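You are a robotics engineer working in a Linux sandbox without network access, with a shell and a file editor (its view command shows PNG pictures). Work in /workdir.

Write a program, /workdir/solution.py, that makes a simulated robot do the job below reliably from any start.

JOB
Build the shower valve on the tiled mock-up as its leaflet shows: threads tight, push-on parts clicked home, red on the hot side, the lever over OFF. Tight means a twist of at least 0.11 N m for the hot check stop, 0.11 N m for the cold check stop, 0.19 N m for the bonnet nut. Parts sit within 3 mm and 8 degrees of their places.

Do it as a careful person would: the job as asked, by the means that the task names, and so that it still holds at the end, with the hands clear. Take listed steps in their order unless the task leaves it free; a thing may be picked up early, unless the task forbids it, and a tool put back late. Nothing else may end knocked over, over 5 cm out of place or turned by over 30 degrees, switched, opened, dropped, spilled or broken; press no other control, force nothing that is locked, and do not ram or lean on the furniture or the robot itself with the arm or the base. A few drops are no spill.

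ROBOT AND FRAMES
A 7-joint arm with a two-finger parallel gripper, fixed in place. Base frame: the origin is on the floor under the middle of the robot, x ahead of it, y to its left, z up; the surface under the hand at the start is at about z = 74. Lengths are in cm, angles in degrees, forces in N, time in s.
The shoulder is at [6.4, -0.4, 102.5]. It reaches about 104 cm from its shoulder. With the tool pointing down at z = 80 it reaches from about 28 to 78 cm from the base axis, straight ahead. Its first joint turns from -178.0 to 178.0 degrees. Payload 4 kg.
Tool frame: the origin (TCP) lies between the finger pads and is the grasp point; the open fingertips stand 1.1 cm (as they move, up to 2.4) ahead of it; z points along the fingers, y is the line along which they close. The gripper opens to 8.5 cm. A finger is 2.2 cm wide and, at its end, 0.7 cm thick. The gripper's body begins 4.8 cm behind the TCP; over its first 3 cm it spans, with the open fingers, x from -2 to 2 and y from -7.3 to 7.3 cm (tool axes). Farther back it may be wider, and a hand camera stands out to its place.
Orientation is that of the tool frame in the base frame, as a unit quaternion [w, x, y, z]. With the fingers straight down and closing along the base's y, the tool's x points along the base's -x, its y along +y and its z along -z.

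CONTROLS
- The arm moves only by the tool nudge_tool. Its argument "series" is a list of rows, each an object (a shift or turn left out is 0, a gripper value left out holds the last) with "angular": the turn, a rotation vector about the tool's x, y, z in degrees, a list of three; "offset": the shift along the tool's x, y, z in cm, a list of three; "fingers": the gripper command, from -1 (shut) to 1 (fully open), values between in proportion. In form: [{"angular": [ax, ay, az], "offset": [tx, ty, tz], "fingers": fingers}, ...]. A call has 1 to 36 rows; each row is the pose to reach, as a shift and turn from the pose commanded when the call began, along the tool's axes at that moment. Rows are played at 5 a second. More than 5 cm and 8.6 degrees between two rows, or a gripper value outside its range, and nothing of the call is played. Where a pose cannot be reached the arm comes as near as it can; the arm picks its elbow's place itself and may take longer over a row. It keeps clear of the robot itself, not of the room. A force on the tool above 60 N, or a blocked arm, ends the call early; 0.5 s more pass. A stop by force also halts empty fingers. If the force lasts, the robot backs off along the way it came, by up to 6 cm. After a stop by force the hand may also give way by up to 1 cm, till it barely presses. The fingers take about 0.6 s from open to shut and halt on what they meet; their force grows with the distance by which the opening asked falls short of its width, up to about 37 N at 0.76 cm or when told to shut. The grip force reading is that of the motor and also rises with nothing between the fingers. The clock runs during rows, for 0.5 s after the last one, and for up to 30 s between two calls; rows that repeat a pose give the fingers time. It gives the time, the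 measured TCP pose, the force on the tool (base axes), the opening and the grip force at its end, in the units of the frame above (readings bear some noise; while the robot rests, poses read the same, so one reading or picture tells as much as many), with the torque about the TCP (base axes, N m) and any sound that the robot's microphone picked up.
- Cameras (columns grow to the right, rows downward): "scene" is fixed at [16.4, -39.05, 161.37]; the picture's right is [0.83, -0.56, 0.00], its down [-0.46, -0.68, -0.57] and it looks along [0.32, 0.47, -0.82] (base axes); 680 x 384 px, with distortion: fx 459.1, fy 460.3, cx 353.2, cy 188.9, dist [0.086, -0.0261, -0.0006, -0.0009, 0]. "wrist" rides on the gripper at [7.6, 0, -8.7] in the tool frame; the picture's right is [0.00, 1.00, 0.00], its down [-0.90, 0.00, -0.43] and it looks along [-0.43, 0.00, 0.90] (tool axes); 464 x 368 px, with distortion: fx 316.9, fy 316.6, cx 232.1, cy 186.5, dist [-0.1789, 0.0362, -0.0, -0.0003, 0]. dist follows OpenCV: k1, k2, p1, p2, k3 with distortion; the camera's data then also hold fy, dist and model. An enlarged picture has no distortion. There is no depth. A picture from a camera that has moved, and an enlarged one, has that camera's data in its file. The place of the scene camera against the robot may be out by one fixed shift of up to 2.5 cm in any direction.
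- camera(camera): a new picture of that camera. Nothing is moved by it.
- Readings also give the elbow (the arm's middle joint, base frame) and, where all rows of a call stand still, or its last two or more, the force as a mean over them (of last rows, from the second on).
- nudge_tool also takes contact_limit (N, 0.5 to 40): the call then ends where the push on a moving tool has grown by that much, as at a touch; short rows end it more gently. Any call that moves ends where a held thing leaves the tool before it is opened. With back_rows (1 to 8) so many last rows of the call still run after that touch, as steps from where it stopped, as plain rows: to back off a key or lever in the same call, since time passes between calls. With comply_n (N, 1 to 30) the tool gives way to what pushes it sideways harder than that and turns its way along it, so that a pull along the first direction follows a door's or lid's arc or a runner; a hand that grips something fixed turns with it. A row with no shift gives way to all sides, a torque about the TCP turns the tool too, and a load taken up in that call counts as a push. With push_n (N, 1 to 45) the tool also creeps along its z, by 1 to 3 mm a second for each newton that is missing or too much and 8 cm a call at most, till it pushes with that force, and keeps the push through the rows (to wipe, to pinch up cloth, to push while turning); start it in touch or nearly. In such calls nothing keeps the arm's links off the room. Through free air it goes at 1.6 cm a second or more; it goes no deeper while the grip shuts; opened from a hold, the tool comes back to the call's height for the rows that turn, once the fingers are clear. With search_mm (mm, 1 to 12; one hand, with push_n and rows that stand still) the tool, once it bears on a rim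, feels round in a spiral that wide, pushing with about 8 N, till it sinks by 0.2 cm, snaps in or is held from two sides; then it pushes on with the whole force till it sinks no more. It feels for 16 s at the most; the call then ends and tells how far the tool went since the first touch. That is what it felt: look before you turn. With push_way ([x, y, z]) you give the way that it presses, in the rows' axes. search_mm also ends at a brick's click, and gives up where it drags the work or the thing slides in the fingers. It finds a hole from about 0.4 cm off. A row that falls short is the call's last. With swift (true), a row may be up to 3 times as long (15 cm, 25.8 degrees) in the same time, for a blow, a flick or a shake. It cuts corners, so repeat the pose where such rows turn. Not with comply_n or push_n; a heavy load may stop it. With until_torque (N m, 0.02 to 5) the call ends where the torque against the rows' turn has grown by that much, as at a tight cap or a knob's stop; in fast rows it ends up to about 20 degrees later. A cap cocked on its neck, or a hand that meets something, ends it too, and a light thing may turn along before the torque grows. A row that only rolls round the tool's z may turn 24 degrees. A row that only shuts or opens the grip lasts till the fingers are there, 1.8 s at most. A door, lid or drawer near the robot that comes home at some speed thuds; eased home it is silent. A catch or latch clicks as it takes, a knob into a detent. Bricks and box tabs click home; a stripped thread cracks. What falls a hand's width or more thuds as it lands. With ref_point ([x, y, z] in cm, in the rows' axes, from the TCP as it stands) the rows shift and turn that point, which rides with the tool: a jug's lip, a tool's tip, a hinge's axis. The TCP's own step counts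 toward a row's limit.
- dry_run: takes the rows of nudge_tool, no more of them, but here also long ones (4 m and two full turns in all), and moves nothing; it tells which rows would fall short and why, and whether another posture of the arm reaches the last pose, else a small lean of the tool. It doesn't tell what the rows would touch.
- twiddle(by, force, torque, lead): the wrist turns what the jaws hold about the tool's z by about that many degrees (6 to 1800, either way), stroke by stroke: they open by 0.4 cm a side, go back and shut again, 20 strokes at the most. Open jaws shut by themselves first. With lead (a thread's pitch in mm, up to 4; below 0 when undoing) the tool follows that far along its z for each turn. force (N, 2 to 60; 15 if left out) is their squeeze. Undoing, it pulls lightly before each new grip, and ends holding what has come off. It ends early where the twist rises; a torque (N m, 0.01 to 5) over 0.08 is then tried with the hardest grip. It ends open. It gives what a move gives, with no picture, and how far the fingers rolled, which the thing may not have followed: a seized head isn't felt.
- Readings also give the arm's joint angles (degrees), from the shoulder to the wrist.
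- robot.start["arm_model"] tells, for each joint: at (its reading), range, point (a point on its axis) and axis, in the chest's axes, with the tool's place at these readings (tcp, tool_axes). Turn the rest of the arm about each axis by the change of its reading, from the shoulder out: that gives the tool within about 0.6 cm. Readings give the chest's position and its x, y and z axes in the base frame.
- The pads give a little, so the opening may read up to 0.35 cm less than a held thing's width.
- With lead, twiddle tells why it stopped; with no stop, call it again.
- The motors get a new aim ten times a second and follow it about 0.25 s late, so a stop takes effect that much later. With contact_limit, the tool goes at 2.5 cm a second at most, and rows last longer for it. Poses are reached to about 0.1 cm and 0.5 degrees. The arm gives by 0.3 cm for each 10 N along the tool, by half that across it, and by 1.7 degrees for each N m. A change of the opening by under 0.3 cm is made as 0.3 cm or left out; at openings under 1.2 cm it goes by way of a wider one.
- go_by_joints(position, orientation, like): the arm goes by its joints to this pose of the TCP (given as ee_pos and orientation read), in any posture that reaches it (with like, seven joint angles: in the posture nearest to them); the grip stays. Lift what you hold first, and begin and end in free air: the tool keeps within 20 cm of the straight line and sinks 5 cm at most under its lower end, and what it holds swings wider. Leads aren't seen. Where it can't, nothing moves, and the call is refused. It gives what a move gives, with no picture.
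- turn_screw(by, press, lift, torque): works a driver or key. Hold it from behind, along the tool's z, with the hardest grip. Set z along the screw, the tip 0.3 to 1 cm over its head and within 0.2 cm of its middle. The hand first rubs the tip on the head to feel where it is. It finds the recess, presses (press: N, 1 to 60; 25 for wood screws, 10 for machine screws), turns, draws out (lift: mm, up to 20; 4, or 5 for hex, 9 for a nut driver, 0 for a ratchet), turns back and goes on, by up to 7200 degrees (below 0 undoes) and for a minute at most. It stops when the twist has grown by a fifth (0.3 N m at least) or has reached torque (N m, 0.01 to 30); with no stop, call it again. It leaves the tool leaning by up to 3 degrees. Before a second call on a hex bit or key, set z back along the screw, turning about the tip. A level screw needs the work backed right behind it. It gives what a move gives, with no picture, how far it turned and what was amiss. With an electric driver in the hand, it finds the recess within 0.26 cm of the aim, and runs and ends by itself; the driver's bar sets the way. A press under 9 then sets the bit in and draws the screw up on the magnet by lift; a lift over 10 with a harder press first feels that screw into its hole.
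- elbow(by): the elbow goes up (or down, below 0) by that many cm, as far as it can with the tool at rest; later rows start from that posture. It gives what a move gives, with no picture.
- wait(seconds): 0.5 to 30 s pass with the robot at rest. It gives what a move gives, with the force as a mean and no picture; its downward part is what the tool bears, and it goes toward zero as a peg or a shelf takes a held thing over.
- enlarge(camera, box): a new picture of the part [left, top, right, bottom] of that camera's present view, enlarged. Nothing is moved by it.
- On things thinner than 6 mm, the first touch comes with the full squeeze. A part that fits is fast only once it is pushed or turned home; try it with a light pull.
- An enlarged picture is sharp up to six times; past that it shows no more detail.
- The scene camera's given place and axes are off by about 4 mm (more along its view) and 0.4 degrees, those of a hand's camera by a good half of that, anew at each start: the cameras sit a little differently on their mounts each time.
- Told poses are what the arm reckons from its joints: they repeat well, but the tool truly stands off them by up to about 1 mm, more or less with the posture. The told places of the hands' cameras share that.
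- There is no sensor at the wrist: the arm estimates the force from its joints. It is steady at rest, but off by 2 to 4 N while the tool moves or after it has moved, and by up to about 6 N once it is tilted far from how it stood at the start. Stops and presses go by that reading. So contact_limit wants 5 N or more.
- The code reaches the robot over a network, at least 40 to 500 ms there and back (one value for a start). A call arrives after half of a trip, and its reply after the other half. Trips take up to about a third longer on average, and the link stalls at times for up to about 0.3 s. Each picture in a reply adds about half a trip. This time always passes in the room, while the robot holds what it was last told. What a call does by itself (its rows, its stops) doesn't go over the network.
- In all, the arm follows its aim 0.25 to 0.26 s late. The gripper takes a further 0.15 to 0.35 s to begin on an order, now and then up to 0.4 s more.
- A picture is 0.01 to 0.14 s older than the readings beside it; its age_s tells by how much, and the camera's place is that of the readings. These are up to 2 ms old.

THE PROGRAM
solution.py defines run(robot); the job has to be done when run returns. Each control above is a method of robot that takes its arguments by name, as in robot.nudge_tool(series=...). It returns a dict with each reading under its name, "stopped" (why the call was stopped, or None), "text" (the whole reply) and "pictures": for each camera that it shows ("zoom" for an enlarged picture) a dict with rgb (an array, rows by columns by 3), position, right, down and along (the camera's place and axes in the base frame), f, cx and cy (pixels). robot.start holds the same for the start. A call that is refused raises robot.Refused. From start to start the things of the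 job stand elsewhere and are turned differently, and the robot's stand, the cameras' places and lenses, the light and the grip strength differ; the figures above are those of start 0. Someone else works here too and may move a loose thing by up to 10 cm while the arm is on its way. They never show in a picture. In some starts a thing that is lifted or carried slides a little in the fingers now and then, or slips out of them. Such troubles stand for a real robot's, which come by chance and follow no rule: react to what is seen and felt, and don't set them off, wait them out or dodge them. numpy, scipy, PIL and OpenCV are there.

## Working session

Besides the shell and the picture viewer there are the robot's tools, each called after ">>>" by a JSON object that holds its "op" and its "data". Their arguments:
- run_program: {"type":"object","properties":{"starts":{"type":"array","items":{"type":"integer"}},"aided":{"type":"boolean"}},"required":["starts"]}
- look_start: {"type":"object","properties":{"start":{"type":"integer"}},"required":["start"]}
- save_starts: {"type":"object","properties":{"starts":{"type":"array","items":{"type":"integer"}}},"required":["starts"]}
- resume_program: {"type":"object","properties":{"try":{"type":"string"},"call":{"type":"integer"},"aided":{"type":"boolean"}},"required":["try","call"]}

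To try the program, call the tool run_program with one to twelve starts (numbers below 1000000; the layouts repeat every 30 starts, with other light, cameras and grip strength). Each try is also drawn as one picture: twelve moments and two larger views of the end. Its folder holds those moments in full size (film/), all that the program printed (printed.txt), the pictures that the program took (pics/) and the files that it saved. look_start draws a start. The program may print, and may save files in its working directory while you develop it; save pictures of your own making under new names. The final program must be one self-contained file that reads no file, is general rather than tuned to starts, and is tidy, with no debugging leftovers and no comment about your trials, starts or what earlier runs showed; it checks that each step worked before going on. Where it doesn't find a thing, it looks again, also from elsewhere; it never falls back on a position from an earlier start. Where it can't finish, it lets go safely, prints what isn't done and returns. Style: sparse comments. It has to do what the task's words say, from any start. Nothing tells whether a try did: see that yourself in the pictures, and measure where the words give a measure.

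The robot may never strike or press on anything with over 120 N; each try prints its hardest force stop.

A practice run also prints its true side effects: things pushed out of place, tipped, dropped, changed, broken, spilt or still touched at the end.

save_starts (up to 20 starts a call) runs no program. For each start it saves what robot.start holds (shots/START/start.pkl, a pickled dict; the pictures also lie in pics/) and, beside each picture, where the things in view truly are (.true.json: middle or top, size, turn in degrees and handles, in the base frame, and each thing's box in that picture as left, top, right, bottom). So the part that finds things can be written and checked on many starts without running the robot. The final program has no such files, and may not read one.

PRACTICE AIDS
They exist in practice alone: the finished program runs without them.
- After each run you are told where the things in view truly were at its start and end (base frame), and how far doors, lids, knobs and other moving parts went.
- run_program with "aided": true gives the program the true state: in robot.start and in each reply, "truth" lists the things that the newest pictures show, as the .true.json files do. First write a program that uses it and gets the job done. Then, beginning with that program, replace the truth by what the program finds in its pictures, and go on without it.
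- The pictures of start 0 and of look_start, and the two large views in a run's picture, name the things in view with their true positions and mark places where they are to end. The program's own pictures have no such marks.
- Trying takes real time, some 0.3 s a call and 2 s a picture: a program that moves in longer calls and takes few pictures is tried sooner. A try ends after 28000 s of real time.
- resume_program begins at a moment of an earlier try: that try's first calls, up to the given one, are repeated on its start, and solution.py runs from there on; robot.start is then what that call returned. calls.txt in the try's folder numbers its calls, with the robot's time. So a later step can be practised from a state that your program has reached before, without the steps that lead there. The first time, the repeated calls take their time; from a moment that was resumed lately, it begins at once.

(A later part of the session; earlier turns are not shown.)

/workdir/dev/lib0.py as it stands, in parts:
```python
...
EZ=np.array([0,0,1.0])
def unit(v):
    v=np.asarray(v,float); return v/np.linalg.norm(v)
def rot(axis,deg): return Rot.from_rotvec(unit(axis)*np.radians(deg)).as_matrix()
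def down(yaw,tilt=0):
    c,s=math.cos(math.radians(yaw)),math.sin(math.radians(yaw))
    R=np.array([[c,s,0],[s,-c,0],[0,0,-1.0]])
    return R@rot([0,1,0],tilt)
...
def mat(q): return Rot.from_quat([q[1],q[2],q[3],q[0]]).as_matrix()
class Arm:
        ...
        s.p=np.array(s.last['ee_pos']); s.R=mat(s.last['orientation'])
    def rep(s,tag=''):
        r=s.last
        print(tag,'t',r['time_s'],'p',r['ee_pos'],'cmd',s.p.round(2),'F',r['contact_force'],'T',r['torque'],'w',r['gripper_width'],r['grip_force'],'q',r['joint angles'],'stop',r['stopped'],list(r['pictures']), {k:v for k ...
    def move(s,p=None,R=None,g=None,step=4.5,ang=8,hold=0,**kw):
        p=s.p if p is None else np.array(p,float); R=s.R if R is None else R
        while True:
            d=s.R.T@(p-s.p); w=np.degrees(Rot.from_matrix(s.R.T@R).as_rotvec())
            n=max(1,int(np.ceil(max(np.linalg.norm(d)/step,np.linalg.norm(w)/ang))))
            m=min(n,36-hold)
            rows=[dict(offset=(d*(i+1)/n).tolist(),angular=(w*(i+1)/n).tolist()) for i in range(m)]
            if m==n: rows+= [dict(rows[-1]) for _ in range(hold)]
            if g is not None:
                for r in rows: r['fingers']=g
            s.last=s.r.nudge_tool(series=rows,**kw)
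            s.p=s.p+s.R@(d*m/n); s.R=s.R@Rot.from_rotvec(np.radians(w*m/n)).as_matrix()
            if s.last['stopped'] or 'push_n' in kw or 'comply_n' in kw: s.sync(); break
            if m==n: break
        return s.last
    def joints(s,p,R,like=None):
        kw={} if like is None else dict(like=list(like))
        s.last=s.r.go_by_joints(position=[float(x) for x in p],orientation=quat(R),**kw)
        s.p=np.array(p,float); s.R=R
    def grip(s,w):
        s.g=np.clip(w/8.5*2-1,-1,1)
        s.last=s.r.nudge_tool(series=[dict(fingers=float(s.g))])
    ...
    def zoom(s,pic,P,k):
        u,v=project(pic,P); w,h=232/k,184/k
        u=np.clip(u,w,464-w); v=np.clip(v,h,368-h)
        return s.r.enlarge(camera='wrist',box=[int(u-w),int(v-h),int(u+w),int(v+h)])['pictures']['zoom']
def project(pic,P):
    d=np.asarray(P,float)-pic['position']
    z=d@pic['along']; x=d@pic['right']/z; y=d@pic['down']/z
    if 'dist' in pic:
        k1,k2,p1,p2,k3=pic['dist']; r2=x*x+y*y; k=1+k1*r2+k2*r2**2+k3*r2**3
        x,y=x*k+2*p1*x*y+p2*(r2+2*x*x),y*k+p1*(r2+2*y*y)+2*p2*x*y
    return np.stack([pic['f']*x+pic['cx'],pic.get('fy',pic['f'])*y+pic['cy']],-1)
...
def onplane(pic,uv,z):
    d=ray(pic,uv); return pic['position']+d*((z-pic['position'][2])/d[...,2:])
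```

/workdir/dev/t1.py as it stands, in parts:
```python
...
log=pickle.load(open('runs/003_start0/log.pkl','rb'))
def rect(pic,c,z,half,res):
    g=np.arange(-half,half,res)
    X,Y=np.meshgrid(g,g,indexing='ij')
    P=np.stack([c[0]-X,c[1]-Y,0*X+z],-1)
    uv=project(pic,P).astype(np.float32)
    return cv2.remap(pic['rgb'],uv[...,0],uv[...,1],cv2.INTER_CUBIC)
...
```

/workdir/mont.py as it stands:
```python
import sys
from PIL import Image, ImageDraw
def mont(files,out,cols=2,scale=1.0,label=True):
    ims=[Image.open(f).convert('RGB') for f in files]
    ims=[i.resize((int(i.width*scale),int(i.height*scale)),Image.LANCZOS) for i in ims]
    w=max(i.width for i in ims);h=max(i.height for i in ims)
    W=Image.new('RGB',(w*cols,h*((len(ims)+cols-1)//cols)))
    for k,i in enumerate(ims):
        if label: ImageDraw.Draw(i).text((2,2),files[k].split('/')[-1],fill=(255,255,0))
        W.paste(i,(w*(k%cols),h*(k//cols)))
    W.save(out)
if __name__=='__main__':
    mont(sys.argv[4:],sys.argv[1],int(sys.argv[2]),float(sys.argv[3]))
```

```bash
cd /workdir; cat >> dev/t1.py <<'E'
for l in log:
    R=mat(l[1]); p=l[2]
    print((R.T@(p['position']-l[0])).round(2),(R.T@p['along']).round(4),(R.T@p['right']).round(4), l[3]['f'],l[3]['cx'],l[3]['cy'],l[3]['rgb'].shape)
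from PIL import Image
a=rect(log[1][2],[60.05,7.85],79.6,12,.03); b=rect(log[1][3],[60.05,7.85],79.6,12,.03)
m=b.sum(-1)>0; a[m]=b[m]
for i in range(-12,13):
    k=int((12+i)/.03); 
    if k<a.shape[0]: a[k,:12]=255; a[:12,k]=255
Image.fromarray(a).save('pics/m.png')
E
python3 dev/t1.py | tail -6
```

```text
[ 7.48  0.07 -8.76] [-4.305e-01  2.000e-04  9.026e-01] [-0.0021  1.     -0.0012] 673.4 235.4 190.2 (374, 464, 3)
[ 7.53  0.1  -8.79] [-4.319e-01  7.000e-04  9.020e-01] [-0.0014  1.     -0.0015] 673.4 235.4 191.3 (374, 464, 3)
[ 7.59  0.11 -8.76] [-4.302e-01  3.000e-04  9.027e-01] [-0.0025  1.     -0.0016] 673.8 235.5 186.8 (374, 464, 3)
[ 7.65 -0.07 -8.77] [-4.300e-01  5.000e-04  9.027e-01] [1.5e-03 1.0e+00 1.0e-04] 673.8 230.9 186.8 (374, 464, 3)
[ 7.46 -0.03 -8.77] [-0.4333 -0.0018  0.9013] [-0.0011  1.      0.0015] 673.4 230.9 191.3 (374, 464, 3)
[ 7.57 -0.15 -8.75] [-0.43   -0.0019  0.9028] [-2.5e-03  1.0e+00  8.0e-04] 676.8 227.4 191.3 (374, 464, 3)
```

View /workdir/pics/m.png

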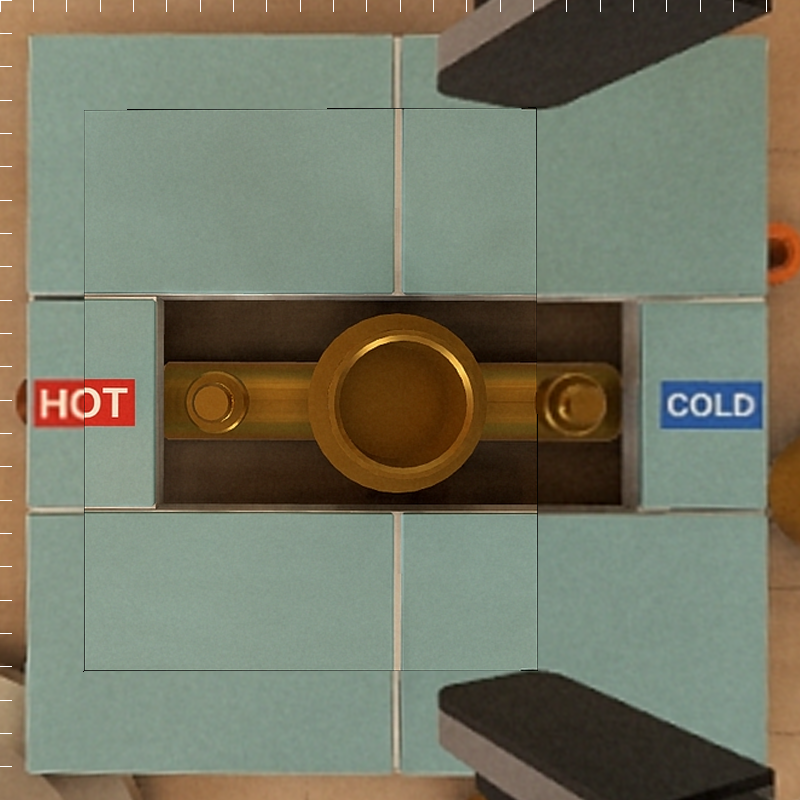

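```bash
cd /workdir; cat > dev/t2.py <<'E'
exec(open('dev/lib0.py').read())
import sys
from scipy.optimize import least_squares
from scipy.ndimage import map_coordinates, gaussian_filter
log=pickle.load(open('runs/003_start0/log.pkl','rb'))
def chans(pic):
    f=pic['rgb'].astype(np.float32)
    return dict(teal=gaussian_filter(f[...,1]-f[...,0],.8),red=gaussian_filter(f[...,0],.8),green=gaussian_filter(f[...,1],.8))
names=['a','b','g','o','gv','l0','l1','lw','sb']
g0=np.array([11,3.2,.1,7.25,0,7.9,10.85,.68,3.08])
def model(g):
    a,b,gr,o,gv,l0,l1,lw,sb=g; E=[]
    def seg(p,q,n,ch,sign,occl,k=12):
        for t in np.linspace(.1,.9,k): E.append((np.array(p)*(1-t)+np.array(q)*t,np.array(n,float),ch,sign,occl))
    for su in (1,-1):
        for sv in (1,-1):
            seg((su*b,sv*gr),(su*a,sv*gr),(0,-sv),'teal',-1,0)
            seg((su*a,sv*gr),(su*a,sv*a),(su,0),'teal',-1,1)
            seg((su*b,sv*a),(su*a,sv*a),(0,sv),'teal',-1,1)
            seg((su*b,sv*gr),(su*b,sv*o),(-su,0),'teal',-1,1)
            seg((su*lw,sv*l0),(su*lw,sv*l1),(su,0),'green',1,0,6)
        seg((-3,su*o),(3,su*o),(0,-su),'teal',-1,1)
        seg((-lw,su*l0),(lw,su*l0),(0,-su),'green',1,0,5)
    return E
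def corr(l,k,c,mode):
    pic=dict(l[k]); A=np.array([pic['right'],pic['down'],pic['along']]).T
    if mode=='tool':
        R=mat(l[1]); pic['position']=np.array(l[0])+R@np.array([7.55,0,-8.76])
    pic['position']=pic['position']+A@c[:3]
    A=A@Rot.from_rotvec(c[3:6]).as_matrix()
    pic['right'],pic['down'],pic['along']=A.T
    pic['cx']+=c[6]*(k>2); pic['cy']+=c[7]*(k>2)
    return pic
for mode in ('told','tool'):
  x=np.r_[60.05,7.85,79.6,0,np.zeros(8),g0]
  CH={(i,k):chans(l[k]) for i,l in enumerate(log) for k in (2,3)}
  def world(x,E):
    R=rot(EZ,x[3]); return np.array([np.r_[e[0],0] for e in E])@R.T+x[:3], np.array([np.r_[e[1],0] for e in E])@R.T
  for it,rad in enumerate([.4,.3,.15,.1,.1]):
    E=model(x[12:]); P,N=world(x,E); obs=[]
    for (i,k),ch in CH.items():
        pic=corr(log[i],k,x[4:12],mode); idx=[];uvs=[]
        for j,e in enumerate(E):
            if e[4] and (pic['position']-P[j])@N[j]>-.5: continue
            s=np.linspace(-rad,rad,41); uv=project(pic,P[j]+s[:,None]*N[j])
            if uv.min()<3 or uv[:,0].max()>460 or uv[:,1].max()>364: continue
            v=map_coordinates(ch[e[2]],uv.T[::-1],order=3,prefilter=False); d=np.gradient(v)*e[3]; m=d.argmax()
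            gr=map_coordinates(ch['green'],uv.T[::-1],order=1)
            if m in (0,40) or (v[-1]-v[0])*e[3]<15 or gr.max()<100: continue
            idx.append(j);uvs.append(uv[m])
        obs.append((i,k,idx,np.array(uvs)))
    def res(x,split=False):
        P,N=world(x,model(x[12:])); out=[]
        for i,k,idx,uv in obs:
            if not idx: continue
            Q=onplane(corr(log[i],k,x[4:12],mode),uv,x[2]); out.append(((Q-P[idx])*N[idx]).sum(1))
        return out if split else np.concatenate(out+[(x[12:]-g0)*.01,x[10:12]*.001])
    x=least_squares(res,x,loss='cauchy',f_scale=.02,x_scale=np.r_[np.ones(7),[.03]*3,10,10,np.ones(9)]).x
  print(mode,x[:4].round(3),x[4:7].round(3),np.degrees(x[7:10]).round(3),x[10:12].round(2),dict(zip(names,x[12:].round(3).tolist())))
  print([(len(r),float(np.median(abs(r)).round(4))) for r in res(x,True)])
  pickle.dump(x,open(f'dev/x_{mode}.pkl','wb'))
E
python3 dev/t2.py
```

```text
told [60.053  7.898 79.822 -0.422] [ 0.122  0.061 -0.119] [0.005 0.052 0.254] [0.35 0.21] {'a': 11.036, 'b': 3.305, 'g': 0.112, 'o': 7.264, 'gv': -0.0, 'l0': 7.868, 'l1': 10.85, 'lw': 0.7, 'sb': 3.08}
[(109, 0.0107), (55, 0.0152), (143, 0.0108), (43, 0.0151), (147, 0.0155), (69, 0.0242), (134, 0.0102), (47, 0.0136), (182, 0.0174), (68, 0.0104), (138, 0.0187), (65, 0.0199)]
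tool [60.006  7.932 79.748  0.264] [ 0.028 -0.086 -0.315] [-0.224  0.311 -0.396] [-0.81 -0.28] {'a': 11.156, 'b': 3.382, 'g': 0.099, 'o': 7.35, 'gv': -0.0, 'l0': 7.946, 'l1': 10.85, 'lw': 0.708, 'sb': 3.08}
[(112, 0.0199), (55, 0.0132), (134, 0.011), (43, 0.0193), (128, 0.0183), (69, 0.016), (125, 0.0164), (47, 0.0228), (149, 0.0335), (68, 0.0121), (122, 0.0216), (42, 0.028)]
```

```bash
cd /workdir; cat >> dev/lib0.py <<'E'
class Kin:
    def __init__(s,start):
        m=start['arm_model']; C=np.array(start['chest axes']).T; o=np.array(start['chest position'])
        s.q0=np.radians(m['at']); s.lim=np.array(m['range'],float)
        s.pt=np.array(m['point'])@C.T+o; s.ax=np.array([unit(C@a) for a in m['axis']])
        s.tcp=C@m['tcp']+o; s.R0=C@np.array(m['tool_axes']).T
    def fk(s,q):
        R=np.eye(3);t=np.zeros(3);A=[];P=[]
        for a,p,d in zip(s.ax,s.pt,np.radians(q)-s.q0):
            A.append(R@a);P.append(R@p+t)
            Q=cv2.Rodrigues(a*d)[0]; t=t+R@(p-Q@p); R=R@Q
        return R@s.tcp+t,R@s.R0,np.array(A),np.array(P)
    def ik(s,p,R,q=None):
        az=math.degrees(math.atan2(p[1],p[0]-6)); yaw=math.degrees(math.atan2(R[0,1],-R[1,1]))
        q=np.array([az,40,0,70,0,70,(yaw-az+180)%360-180.]) if q is None else np.array(q,float)
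        for i in range(60):
            pp,RR,A,P=s.fk(q)
            e=np.r_[p-pp,30*cv2.Rodrigues(R@RR.T)[0].ravel()]
            if np.linalg.norm(e)<.02: return q
            J=np.vstack([np.cross(A,pp-P).T,30*A.T]); J[:,2]*=.2
            d=np.degrees(J.T@np.linalg.solve(J@J.T+1.0*np.eye(6),e)); d[2]*=.2
            q=np.clip(q+d*min(1,20/abs(d).max()),s.lim[:,0]+2,s.lim[:,1]-2)
        return None
def camto(P,R,dist):
    al=R@np.array([-.4305,0,.9026]); return np.asarray(P)-al*dist-R@np.array([7.55,0,-8.76])
E
cat > dev/e2.py <<'E'
def run(robot):
    a=Arm(robot); K=Kin(robot.start)
    T={t['name']:t for t in robot.start['truth']}
    log={}
    def go(p,R):
        q=K.ik(p,R)
        if q is None: print('no ik',p); return False
        a.joints(p,R,q); return True
    first=True
    for n in ['shower trim plate','shower lever','scald limit ring','index cap','mixer cartridge','handle spline','bonnet nut','hot check stop','chrome sleeve']:
        t=T[n]; c=np.array(t['centre']); az=math.degrees(math.atan2(c[1],c[0]-6)); size=max(t['size'])
        views=[(az+140,25),(az+140,-25)] if n not in('shower trim plate',) else [(az+140,25),(az-60,-25)]
        if n=='shower lever': views=[(az+170,25),(az+170,-25)]
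        for yaw,tilt in views:
            R=down(yaw,tilt); d=24; p=camto(c,R,d)
            if n=='shower trim plate': d=30;p=camto(c,R,d)
            if a.p[2]<92: a.move(np.r_[a.p[:2],92])
            if not go(np.r_[p[:2],max(p[2],92)],R): continue
            a.move(p); 
            if first:
                for i in range(3):
                    a.rep(); r=robot.camera(camera='wrist'); print(r['text'],r['pictures']['wrist']['position']); a.last=robot.wait(seconds=1)
            first=False
            pic=dict(position=a.p+R@np.array([7.55,0,-8.76]),right=R[:,1],down=R@[-.9026,0,-.4305],along=R@[-.4305,0,.9026],f=316.9,cx=232,cy=186)
            z=a.zoom(pic,c,min(6,368/(size*1.25/d*317)))
            log.setdefault(n,[]).append((a.last['ee_pos'],a.last['orientation'],z))
    pickle.dump(log,open('log.pkl','wb'))
E
cat dev/lib0.py dev/e2.py > solution.py
```

```text
(no output)
```

>>> {"op": "run_program", "data": {"starts": [0], "aided": true}}

```text
start 0: the program ran to its end; ended at 98 s after 56 calls; force stops 0; side effects: none; picture: runs/004_start0/film.png
truly, at the start (base frame, cm): scald limit ring middle [65.2, -5.6, 74.8], turned 154.0 degrees; chrome sleeve middle [36.8, -20.5, 76.5], turned 81.0 degrees; shower trim plate middle [42.2, 24.6, 75.6], turned 90.0 degrees; hot check stop middle [35.2, -13.2, 75.0], turned 112.0 degrees; cold check stop middle [44.5, 4.1, 75.0], turned -56.0 degrees; mixer cartridge middle [64.1, -17.9, 75.7], turned -116.0 degrees; bonnet nut middle [56.7, -8.6, 75.3], turned 31.0 degrees; handle spline middle [59.8, -26.3, 74.9], turned 137.0 degrees; shower lever middle [71.3, 30.3, 75.8], turned 8.0 degrees; index cap middle [78.6, -19.4, 74.7], turned 144.0 degrees; air fill nipple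 middle [52.0, 54.2, 77.4], turned -90.0 degrees; hammer arrestor middle [59.0, 54.2, 78.9], turned -90.0 degrees; blue riser pipe middle [52.0, 60.8, 77.6], turned -90.0 degrees; test gauge middle [66.0, 54.2, 78.6], turned -90.0 degrees; red riser pipe middle [59.0, 60.8, 77.6], turned -90.0 degrees
truly, at the end (base frame, cm): scald limit ring middle [65.2, -5.6, 74.8], turned 154.0 degrees; chrome sleeve middle [36.8, -20.5, 76.5], turned 81.0 degrees; shower trim plate middle [42.2, 24.6, 75.6], turned 90.0 degrees; hot check stop middle [35.2, -13.2, 75.0], turned 112.0 degrees; cold check stop middle [44.5, 4.1, 75.0], turned -56.0 degrees; mixer cartridge middle [64.1, -17.9, 75.7], turned -116.0 degrees; bonnet nut middle [56.7, -8.6, 75.3], turned 31.0 degrees; handle spline middle [59.8, -26.3, 74.9], turned 137.0 degrees; shower lever middle [71.3, 30.3, 75.8], turned 8.0 degrees; index cap middle [78.6, -19.4, 74.7], turned 144.0 degrees
 t 2.7 p [45.02, 24.3, 94.45] cmd [45.06 24.31 94.47] F [-2.1, 2.1, -0.4] T [-0.25, -0.12, 0.21] w 8.51 0.1 q [23.8, 41.2, 0.1, 70.6, -12.0, 90.4, 153.0] stop None [] {'mean force': [-1.99, 2.02, -0.41], "joints allow a turn about the tool's z of": [360.0, -80.0]}
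taken [ 41.93  24.54 105.58]
 t 4.7 p [45.02, 24.3, 94.45] cmd [45.06 24.31 94.47] F [-2.0, 2.1, -0.4] T [-0.24, -0.1, 0.21] w 8.51 0.2 q [23.8, 41.2, 0.1, 70.6, -12.0, 90.4, 153.0] stop None [] {'mean force': [-2.02, 2.01, -0.42]}
taken [ 41.93  24.54 105.57]
 t 6.6 p [45.02, 24.3, 94.45] cmd [45.06 24.31 94.47] F [-2.1, 2.0, -0.4] T [-0.23, -0.12, 0.21] w 8.51 0.1 q [23.8, 41.2, 0.1, 70.6, -12.0, 90.4, 153.0] stop None [] {'mean force': [-2.04, 2.0, -0.4]}
taken [ 41.93  24.54 105.57]
no ik [74.13298186 31.05336817 92.        ]
no ik [67.25818254 -7.68739897 92.        ]
no ik [ 80.28304475 -21.80014795  92.        ]
no ik [ 65.69127385 -20.36194991  92.        ]
no ik [ 60.98991314 -28.97907756  92.        ]
```

```bash
cd /workdir; P=runs/004_start0/pics; python3 mont.py pics/m.png 4 1.0 $(ls $P/*zoom.png)
```

```text
(no output)
```

View /workdir/pics/m.png

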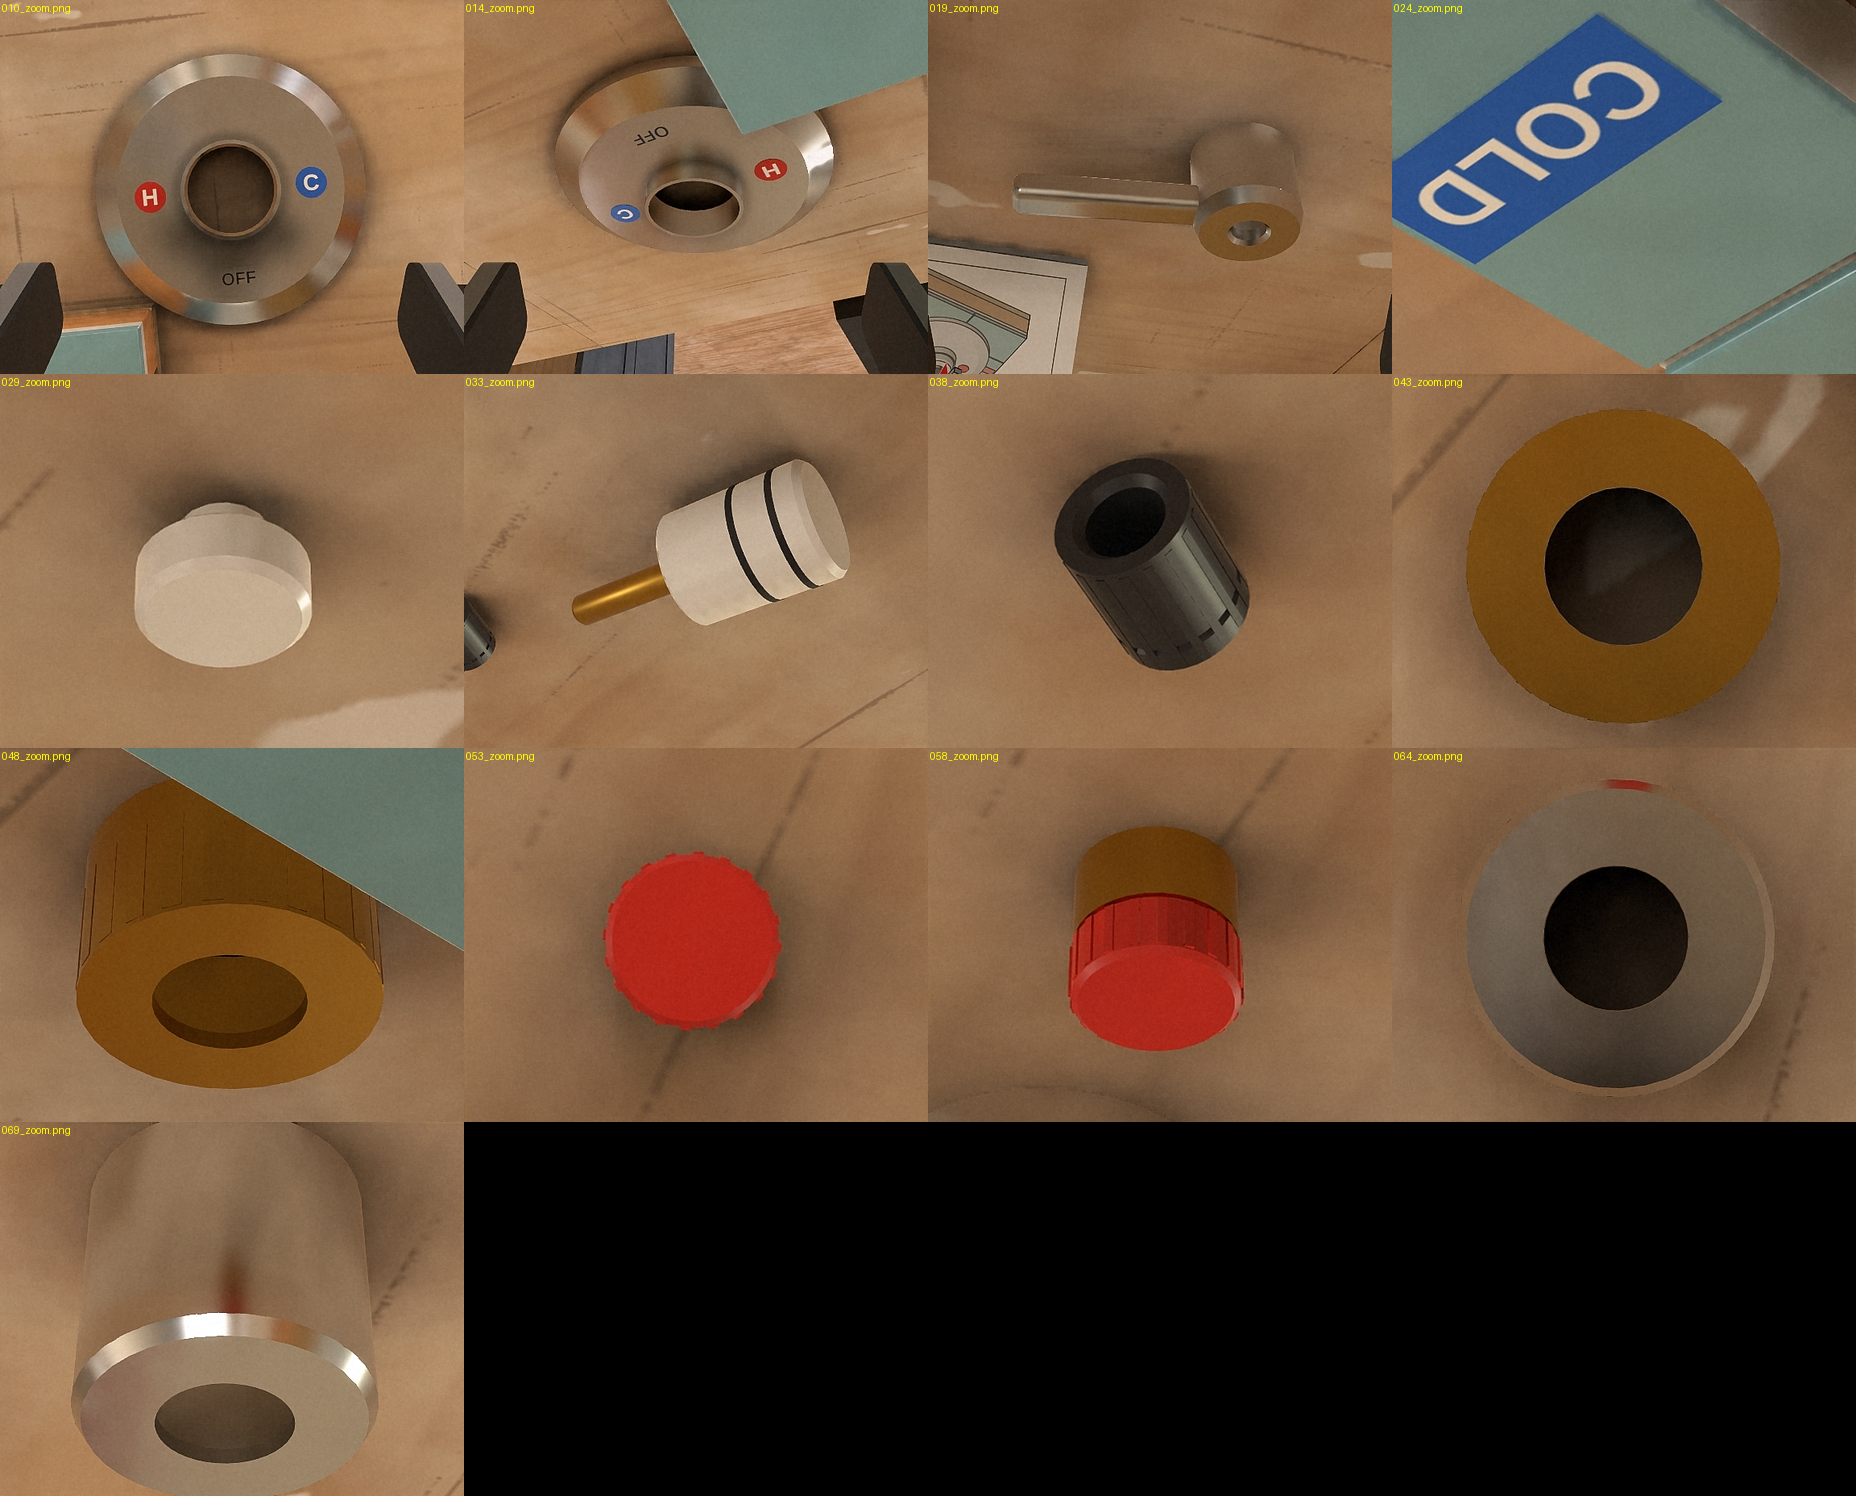

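```bash
cd /workdir; cat > dev/t3.py <<'E'
exec(open('dev/lib0.py').read())
log=pickle.load(open('runs/004_start0/log.pkl','rb'))
L=[l for v in log.values() for l in v]
for l in L:
    R=mat(l[1]); p=l[2]; A=np.array([p['right'],p['down'],p['along']]).T
    M=R.T@A
    print(l[0],(R.T@(p['position']-l[0])).round(2),(p['position']-l[0]-R@[7.56,0,-8.75]).round(2),np.degrees(Rot.from_matrix(M@np.array([[0,1,0],[-.9026,0,-.4305],[-.4305,0,.9026]])).as_rotvec()).round(2))
for s in range(20):
    d=pickle.load(open(f'shots/{s}/start.pkl','rb'));p=d['pictures']['wrist'];R=mat(d['orientation']);A=np.array([p['right'],p['down'],p['along']]).T
    M=R.T@A
    print(s,(R.T@(p['position']-d['ee_pos'])).round(2),np.degrees(Rot.from_matrix(M@np.array([[0,1,0],[-.9026,0,-.4305],[-.4305,0,.9026]])).as_rotvec()).round(2),(np.array(d['arm_model']['tcp'])@np.array(d['chest axes'])+d['chest position']-d['ee_pos']).round(2),p['dist'],p['cx'],p['cy'])
from PIL import Image
W=Image.new('RGB',(1500,600))
for i,(s,b) in enumerate([(12,(50,0,250,240)),(3,(190,0,390,240)),(8,(260,0,460,240))]):
    W.paste(Image.open(f'shots/{s}/pics/000_scene.png').crop(b).resize((500,600),Image.LANCZOS).point(lambda v:255*(v/255)**.6),(500*i,0))
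W.save('pics/m.png')
E
python3 dev/t3.py
```

```text
[45.02, 24.3, 94.45] [ 7.5  -0.08 -8.77] [ 0.05 -0.08 -0.  ] [-0.06  0.04  0.06]
[53.53, 19.08, 89.99] [ 7.64  0.04 -8.75] [ 0.05 -0.07 -0.03] [0.01 0.1  0.03]
[63.61, 28.23, 86.35] [ 7.53 -0.07 -8.74] [ 0.05 -0.06  0.  ] [ 0.08 -0.04  0.07]
[59.59, 0.12, 85.35] [ 7.46 -0.03 -8.7 ] [ 0.06 -0.1  -0.01] [-0.07 -0.06  0.09]
[74.09, -12.85, 85.19] [ 7.48  0.03 -8.76] [ 0.07 -0.04  0.04] [0.08 0.02 0.09]
[59.75, -11.21, 86.16] [ 7.44  0.01 -8.74] [ 0.07 -0.09  0.04] [ 0.03 -0.08  0.06]
[56.52, -19.04, 85.4] [ 7.53  0.04 -8.72] [ 0.05 -0.02 -0.01] [-0.09 -0.01  0.07]
[58.67, -10.89, 88.3] [ 7.5  -0.02 -8.58] [-0.03  0.   -0.18] [ 0.04 -0.02  0.15]
[51.56, -2.52, 85.85] [ 7.42 -0.03 -8.72] [ 0.06 -0.13  0.03] [ 0.   -0.04  0.03]
[36.41, -15.81, 87.84] [ 7.52  0.06 -8.79] [ 0.08 -0.02  0.01] [-0.15 -0.18  0.14]
[31.74, -6.06, 85.51] [ 7.51  0.03 -8.72] [ 0.05 -0.04 -0.01] [-0.12 -0.07  0.03]
[37.63, -23.32, 89.41] [ 7.51  0.09 -8.74] [ 0.1  -0.01 -0.03] [-0.09 -0.06  0.03]
[34.58, -12.82, 87.03] [ 7.44  0.01 -8.67] [ 0.05 -0.13 -0.02] [-0.01 -0.08  0.05]
0 [ 7.48 -0.05 -8.76] [ 0.05 -0.01  0.1 ] [ 0.01  0.01 -0.01] [-0.1789  0.0362 -0.     -0.0003  0.    ] 232.1 186.5
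1 [ 7.59  0.07 -8.76] [0.1  0.07 0.05] [-0.01 -0.02  0.  ] [-0.1789  0.0362 -0.     -0.0003  0.    ] 232.1 186.5
2 [ 7.51  0.01 -8.72] [-0.03 -0.02 -0.1 ] [-0.03  0.02 -0.02] [-0.1789  0.0362 -0.     -0.0003  0.    ] 232.1 186.5
3 [ 7.54 -0.1  -8.76] [-0.06  0.01  0.04] [-0.01  0.01  0.  ] [-0.1789  0.0362 -0.     -0.0003  0.    ] 232.1 186.5
4 [ 7.57 -0.12 -8.75] [ 0.04 -0.06  0.09] [ 0.01 -0.02  0.01] [-0.1789  0.0362 -0.     -0.0003  0.    ] 232.1 186.5
5 [ 7.57  0.1  -8.72] [ 0.03 -0.02  0.1 ] [ 0.01  0.01 -0.01] [-0.1789  0.0362 -0.     -0.0003  0.    ] 232.1 186.5
6 [ 7.49  0.02 -8.78] [ 0.01  0.   -0.07] [ 0.01 -0.    0.01] [-0.1789  0.0362 -0.     -0.0003  0.    ] 232.1 186.5
7 [ 7.62  0.05 -8.78] [ 0.07  0.04 -0.08] [0.02 0.01 0.01] [-0.1789  0.0362 -0.     -0.0003  0.    ] 232.1 186.5
8 [ 7.59  0.09 -8.74] [-0.1  -0.03  0.06] [-0.01  0.01 -0.01] [-0.1789  0.0362 -0.     -0.0003  0.    ] 232.1 186.5
9 [ 7.58 -0.06 -8.74] [ 0.04  0.07 -0.04] [-0.01  0.01 -0.02] [-0.1789  0.0362 -0.     -0.0003  0.    ] 232.1 186.5
10 [ 7.65  0.05 -8.74] [ 0.04 -0.04 -0.05] [ 0.01 -0.02  0.01] [-0.1789  0.0362 -0.     -0.0003  0.    ] 232.1 186.5
11 [ 7.59  0.1  -8.75] [-0.03  0.07  0.02] [-0.   -0.01 -0.02] [-0.1789  0.0362 -0.     -0.0003  0.    ] 232.1 186.5
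12 [ 7.65  0.   -8.74] [ 0.02 -0.01  0.04] [-0.02 -0.03 -0.01] [-0.1789  0.0362 -0.     -0.0003  0.    ] 232.1 186.5
13 [ 7.49  0.06 -8.76] [-0.17 -0.01  0.02] [-0.01  0.01  0.01] [-0.1789  0.0362 -0.     -0.0003  0.    ] 232.1 186.5
14 [ 7.64 -0.05 -8.76] [ 0.01 -0.08 -0.07] [ 0.02  0.   -0.  ] [-0.1789  0.0362 -0.     -0.0003  0.    ] 232.1 186.5
15 [ 7.62  0.03 -8.77] [ 0.04  0.   -0.1 ] [ 0.02 -0.01  0.01] [-0.1789  0.0362 -0.     -0.0003  0.    ] 232.1 186.5
16 [ 7.63  0.09 -8.74] [-0.   -0.03  0.03] [ 0.01  0.01 -0.  ] [-0.1789  0.0362 -0.     -0.0003  0.    ] 232.1 186.5
17 [ 7.57 -0.06 -8.76] [-0.08  0.09  0.16] [-0.02  0.    0.02] [-0.1789  0.0362 -0.     -0.0003  0.    ] 232.1 186.5
18 [ 7.57 -0.12 -8.75] [0.05 0.01 0.05] [ 0.01 -0.02  0.03] [-0.1789  0.0362 -0.     -0.0003  0.    ] 232.1 186.5
19 [ 7.64  0.04 -8.74] [ 0.   -0.06  0.09] [ 0.01 -0.02  0.01] [-0.1789  0.0362 -0.     -0.0003  0.    ] 232.1 186.5
```

View /workdir/pics/m.png

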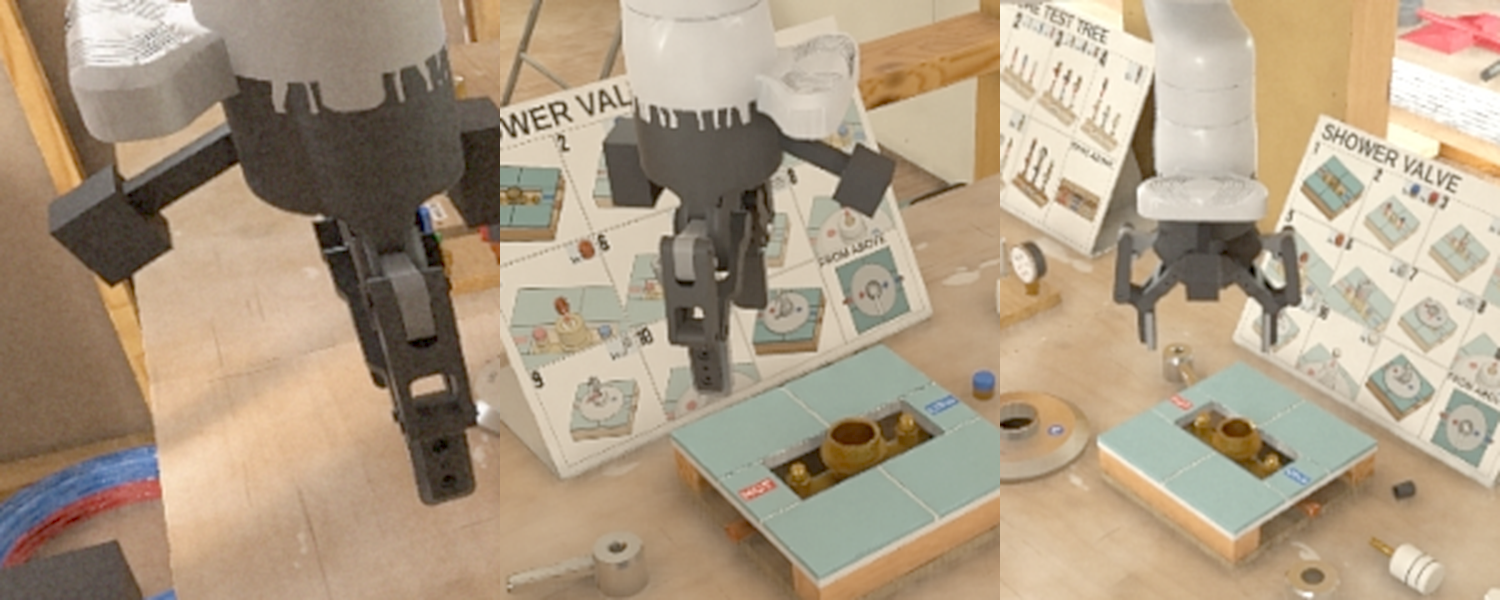

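```bash
cd /workdir; python3 - <<'E'
s=open('dev/lib0.py').read()
a=s.index("    def rep(s"); b=s.index("    def move(s")
s=s[:a]+'''    def rep(s,tag=''):
        r=s.last
        ex=[l for l in r['text'].split('\\n') if not l.startswith(('time_s','ee_pos','orientation','contact_force','torque','gripper_w','grip_force','joint','elbow','chest','mean force'))]
        print(tag,'t',r['time_s'],'p',r['ee_pos'],'F',r['contact_force'],'Tz',r['torque'][2],'w',r['gripper_width'],r['grip_force'],'j7',r['joint angles'][6],'stop:',r['stopped'],ex)
    def truth(s,*names):
        r=s.r.camera(camera='wrist'); T={t['name']:t for t in r['truth']}
        for n in names:
            t=T.get(n)
            print('   TRUTH',n,t and (t['centre'],'yaw',t['yaw'],'tilt',t['tilt'],t['foot_top_z']))
        return T
'''+s[b:]
s+='''
def tip(w): return 1.1+(math.sqrt(5.715**2-(3.76-(8.5-w)/2)**2)-4.304)*1.3/1.41
'''
open('dev/lib0.py','w').write(s)
E
cat > dev/e3.py <<'E'
def run(robot):
    a=Arm(robot); K=Kin(robot.start)
    T={t['name']:t for t in robot.start['truth']}
    B=np.array([60.053-.06,7.898+.07,79.82])
    def go(p,R):
        p=np.array(p,float); q=K.ik(p,R); a.joints(p,R,q)
    go([45,-10,90],down(-15))
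    for w in (8.5,5.3,3.5,2.1,0):
        a.grip(w); a.move([45,-10,74+tip(w)+.5]); a.rep('pre')
        a.move([45,-10,74+tip(w)-.5],step=.1,contact_limit=6); a.rep(f'touch {w} {74+tip(w):.2f}')
        a.move([45,-10,78],down(-15))
    n='hot check stop'; c=np.array(T[n]['centre'])
    a.move([45,-10,84]); a.grip(3.8); a.move([c[0],c[1],84]); a.move([c[0],c[1],74.9+tip(2.1)]); a.rep()
    a.grip(0); a.rep('grip'); a.truth(n)
    a.move([c[0],c[1],87]); a.truth(n)
    S=B+[0,5.55,0]
    a.move([S[0],S[1],87]); a.move([S[0],S[1],84.2],hold=2); a.rep('above'); a.truth(n)
    a.move([S[0],S[1],81],step=.1,contact_limit=6); a.rep('down'); a.truth(n)
    a.last=robot.wait(seconds=.5); a.rep()
    a.last=robot.twiddle(by=180,lead=1.5); a.rep('tw'); a.truth(n)
    a.last=robot.twiddle(by=360,lead=1.5,torque=.14); a.rep('tw'); a.truth(n)
    a.last=robot.twiddle(by=720,lead=1.5,torque=.14); a.rep('tw'); a.truth(n)
E
cat dev/lib0.py dev/e3.py > solution.py
```

```text
(no output)
```

>>> {"op": "run_program", "data": {"starts": [0], "aided": true}}

```text
start 0: the program ran to its end; ended at 157 s after 41 calls; force stops 0; side effects: none; picture: runs/005_start0/film.png
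truly, at the start (base frame, cm): scald limit ring middle [65.2, -5.6, 74.8], turned 154.0 degrees; chrome sleeve middle [36.8, -20.5, 76.5], turned 81.0 degrees; shower trim plate middle [42.2, 24.6, 75.6], turned 90.0 degrees; hot check stop middle [35.2, -13.2, 75.0], turned 112.0 degrees; cold check stop middle [44.5, 4.1, 75.0], turned -56.0 degrees; mixer cartridge middle [64.1, -17.9, 75.7], turned -116.0 degrees; bonnet nut middle [56.7, -8.6, 75.3], turned 31.0 degrees; handle spline middle [59.8, -26.3, 74.9], turned 137.0 degrees; shower lever middle [71.3, 30.3, 75.8], turned 8.0 degrees; index cap middle [78.6, -19.4, 74.7], turned 144.0 degrees; air fill nipple middle [52.0, 54.2, 77.4], turned -90.0 degrees; hammer arrestor middle [59.0, 54.2, 78.9], turned -90.0 degrees; blue riser pipe middle [52.0, 60.8, 77.6], turned -90.0 degrees; test gauge middle [66.0, 54.2, 78.6], turned -90.0 degrees; red riser pipe middle [59.0, 60.8, 77.6], turned -90.0 degrees
truly, at the end (base frame, cm): scald limit ring middle [65.2, -5.6, 74.8], turned 154.0 degrees; chrome sleeve middle [36.8, -20.5, 76.5], turned 81.0 degrees; shower trim plate middle [42.2, 24.6, 75.6], turned 90.0 degrees; hot check stop middle [60.0, 13.5, 80.2], turned 120.0 degrees; cold check stop middle [44.5, 4.1, 75.0], turned -56.0 degrees; mixer cartridge middle [64.1, -17.9, 75.7], turned -116.0 degrees; bonnet nut middle [56.7, -8.6, 75.3], turned 31.0 degrees; handle spline middle [59.8, -26.3, 74.9], turned 137.0 degrees; shower lever middle [71.3, 30.3, 75.8], turned 8.0 degrees; index cap middle [78.6, -19.4, 74.7], turned 144.0 degrees; shower valve leaflet middle [88.9, 8.0, 87.3], turned -90.0 degrees; hammer arrestor middle [59.0, 54.2, 78.9], turned -90.0 degrees; test gauge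 middle [66.0, 54.2, 78.6], turned -90.0 degrees; air fill nipple middle [52.0, 54.2, 77.4], turned -90.0 degrees
 on the tool changed by as much as was asked; the commanded pose now lies on the row's line, as far along as the tool got"]
pre t 31.6 p [44.9, -9.96, 76.8] F [-0.2, -1.4, 0.0] Tz -0.02 w 0.0 27.8 j7 1.1 stop: None []
touch 0 76.38 t 34.0 p [44.98, -9.96, 76.39] F [0.7, 0.1, 0.9] Tz 0.02 w 0.0 27.6 j7 1.1 stop: stopped in row 9: the force on the tool changed by as much as was asked; the commanded pose now lies on the row's line, as far along as the tool got ["stopped in row 9: the force on the tool changed by as much as was asked; the commanded pose now lies on the row's line, as far along as the tool got"]
 t 40.0 p [35.13, -13.18, 77.2] F [0.0, -0.5, -1.6] Tz -0.09 w 3.8 0.0 j7 11.5 stop: None []
grip t 41.5 p [35.12, -13.18, 77.26] F [0.0, -0.7, -1.7] Tz -0.08 w 2.09 36.9 j7 11.5 stop: None []
   TRUTH hot check stop ([35.2, -13.2, 75.0], 'yaw', 112.0, 'tilt', 0, [74.0, 76.0])
   TRUTH hot check stop ([35.2, -13.3, 84.7], 'yaw', 112.0, 'tilt', 0, [83.7, 85.7])
above t 48.6 p [59.91, 13.56, 84.27] F [-1.7, 0.8, -0.6] Tz 0.09 w 2.09 37.1 j7 -28.9 stop: None []
   TRUTH hot check stop ([59.9, 13.6, 82.0], 'yaw', 112.0, 'tilt', 0, [81.0, 83.0])
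down t 52.9 p [59.93, 13.5, 82.98] F [-0.6, -1.2, 1.1] Tz -0.09 w 2.09 36.9 j7 -28.8 stop: stopped in row 17: the force on the tool changed by as much as was asked; the commanded pose now lies on the row's line, as far along as the tool got ["stopped in row 17: the force on the tool changed by as much as was asked; the commanded pose now lies on the row's line, as far along as the tool got"]
   TRUTH hot check stop ([60.0, 13.5, 80.7], 'yaw', 112.0, 'tilt', 0, [79.7, 81.7])
 t 54.3 p [59.93, 13.5, 82.98] F [1.0, -1.9, 0.2] Tz -0.07 w 2.09 37.0 j7 -28.9 stop: None []
tw t 72.8 p [60.02, 13.47, 82.94] F [0.3, 0.4, -2.1] Tz 0.01 w 3.15 0.0 j7 -28.0 stop: None ['fingers rolled: 180.0', 'strokes: 3']
   TRUTH hot check stop ([60.0, 13.5, 80.6], 'yaw', -68.0, 'tilt', 0, [79.6, 81.6])
tw t 104.9 p [59.94, 13.46, 82.88] F [2.1, -0.3, -1.5] Tz 0.09 w 3.15 0.1 j7 -27.1 stop: None ['fingers rolled: 360.0', 'strokes: 4']
   TRUTH hot check stop ([60.0, 13.5, 80.5], 'yaw', -68.0, 'tilt', 0, [79.5, 81.5])
tw t 156.4 p [59.94, 13.48, 82.77] F [-1.9, -0.4, -1.5] Tz -0.09 w 3.15 0.2 j7 -17.5 stop: the twist at the wrist rose to the torque asked for ['fingers rolled: 521.0', 'strokes: 6', 'stopped: the twist at the wrist rose to the torque asked for']
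   TRUTH hot check stop ([60.0, 13.5, 80.2], 'yaw', 120.0, 'tilt', 0, [79.2, 81.2])
```

```bash
cd /workdir; cat runs/005_start0/printed.txt
```

```text
pre t 10.0 p [45.02, -10.0, 75.61] F [-2.1, 1.0, -2.7] Tz 0.02 w 8.51 0.0 j7 1.2 stop: None []
touch 8.5 75.10 t 12.4 p [45.03, -10.01, 75.09] F [-0.5, -0.7, -0.7] Tz 0.05 w 8.51 0.3 j7 1.2 stop: stopped in row 9: the force on the tool changed by as much as was asked; the commanded pose now lies on the row's line, as far along as the tool got ["stopped in row 9: the force on the tool changed by as much as was asked; the commanded pose now lies on the row's line, as far along as the tool got"]
pre t 15.5 p [44.92, -10.0, 76.51] F [-1.0, -0.8, -1.9] Tz -0.01 w 5.32 0.1 j7 1.2 stop: None []
touch 5.3 76.01 t 17.6 p [44.96, -10.02, 76.02] F [1.5, 0.4, 1.2] Tz 0.04 w 5.32 0.2 j7 1.2 stop: stopped in row 7: the force on the tool changed by as much as was asked; the commanded pose now lies on the row's line, as far along as the tool got ["stopped in row 7: the force on the tool changed by as much as was asked; the commanded pose now lies on the row's line, as far along as the tool got"]
pre t 20.6 p [44.99, -9.98, 76.82] F [-0.7, 0.5, -0.2] Tz -0.01 w 3.53 0.0 j7 1.1 stop: None []
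touch 3.5 76.27 t 22.8 p [45.04, -9.99, 76.3] F [0.7, -2.0, 0.4] Tz -0.06 w 3.53 0.1 j7 1.1 stop: stopped in row 7: the force on the tool changed by as much as was asked; the commanded pose now lies on the row's line, as far along as the tool got ["stopped in row 7: the force on the tool changed by as much as was asked; the commanded pose now lies on the row's line, as far along as the tool got"]
pre t 26.0 p [44.98, -9.97, 76.89] F [0.4, -1.0, -0.5] Tz 0.01 w 2.13 0.1 j7 1.1 stop: None []
touch 2.1 76.38 t 28.6 p [45.05, -9.99, 76.41] F [-1.5, -1.2, 1.6] Tz -0.12 w 2.13 0.0 j7 1.1 stop: stopped in row 9: the force on the tool changed by as much as was asked; the commanded pose now lies on the row's line, as far along as the tool got ["stopped in row 9: the force on the tool changed by as much as was asked; the commanded pose now lies on the row's line, as far along as the tool got"]
pre t 31.6 p [44.9, -9.96, 76.8] F [-0.2, -1.4, 0.0] Tz -0.02 w 0.0 27.8 j7 1.1 stop: None []
touch 0 76.38 t 34.0 p [44.98, -9.96, 76.39] F [0.7, 0.1, 0.9] Tz 0.02 w 0.0 27.6 j7 1.1 stop: stopped in row 9: the force on the tool changed by as much as was asked; the commanded pose now lies on the row's line, as far along as the tool got ["stopped in row 9: the force on the tool changed by as much as was asked; the commanded pose now lies on the row's line, as far along as the tool got"]
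 t 40.0 p [35.13, -13.18, 77.2] F [0.0, -0.5, -1.6] Tz -0.09 w 3.8 0.0 j7 11.5 stop: None []
grip t 41.5 p [35.12, -13.18, 77.26] F [0.0, -0.7, -1.7] Tz -0.08 w 2.09 36.9 j7 11.5 stop: None []
   TRUTH hot check stop ([35.2, -13.2, 75.0], 'yaw', 112.0, 'tilt', 0, [74.0, 76.0])
   TRUTH hot check stop ([35.2, -13.3, 84.7], 'yaw', 112.0, 'tilt', 0, [83.7, 85.7])
above t 48.6 p [59.91, 13.56, 84.27] F [-1.7, 0.8, -0.6] Tz 0.09 w 2.09 37.1 j7 -28.9 stop: None []
   TRUTH hot check stop ([59.9, 13.6, 82.0], 'yaw', 112.0, 'tilt', 0, [81.0, 83.0])
down t 52.9 p [59.93, 13.5, 82.98] F [-0.6, -1.2, 1.1] Tz -0.09 w 2.09 36.9 j7 -28.8 stop: stopped in row 17: the force on the tool changed by as much as was asked; the commanded pose now lies on the row's line, as far along as the tool got ["stopped in row 17: the force on the tool changed by as much as was asked; the commanded pose now lies on the row's line, as far along as the tool got"]
   TRUTH hot check stop ([60.0, 13.5, 80.7], 'yaw', 112.0, 'tilt', 0, [79.7, 81.7])
 t 54.3 p [59.93, 13.5, 82.98] F [1.0, -1.9, 0.2] Tz -0.07 w 2.09 37.0 j7 -28.9 stop: None []
tw t 72.8 p [60.02, 13.47, 82.94] F [0.3, 0.4, -2.1] Tz 0.01 w 3.15 0.0 j7 -28.0 stop: None ['fingers rolled: 180.0', 'strokes: 3']
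   TRUTH hot check stop ([60.0, 13.5, 80.6], 'yaw', -68.0, 'tilt', 0, [79.6, 81.6])
tw t 104.9 p [59.94, 13.46, 82.88] F [2.1, -0.3, -1.5] Tz 0.09 w 3.15 0.1 j7 -27.1 stop: None ['fingers rolled: 360.0', 'strokes: 4']
   TRUTH hot check stop ([60.0, 13.5, 80.5], 'yaw', -68.0, 'tilt', 0, [79.5, 81.5])
tw t 156.4 p [59.94, 13.48, 82.77] F [-1.9, -0.4, -1.5] Tz -0.09 w 3.15 0.2 j7 -17.5 stop: the twist at the wrist rose to the torque asked for ['fingers rolled: 521.0', 'strokes: 6', 'stopped: the twist at the wrist rose to the torque asked for']
   TRUTH hot check stop ([60.0, 13.5, 80.2], 'yaw', 120.0, 'tilt', 0, [79.2, 81.2])
```

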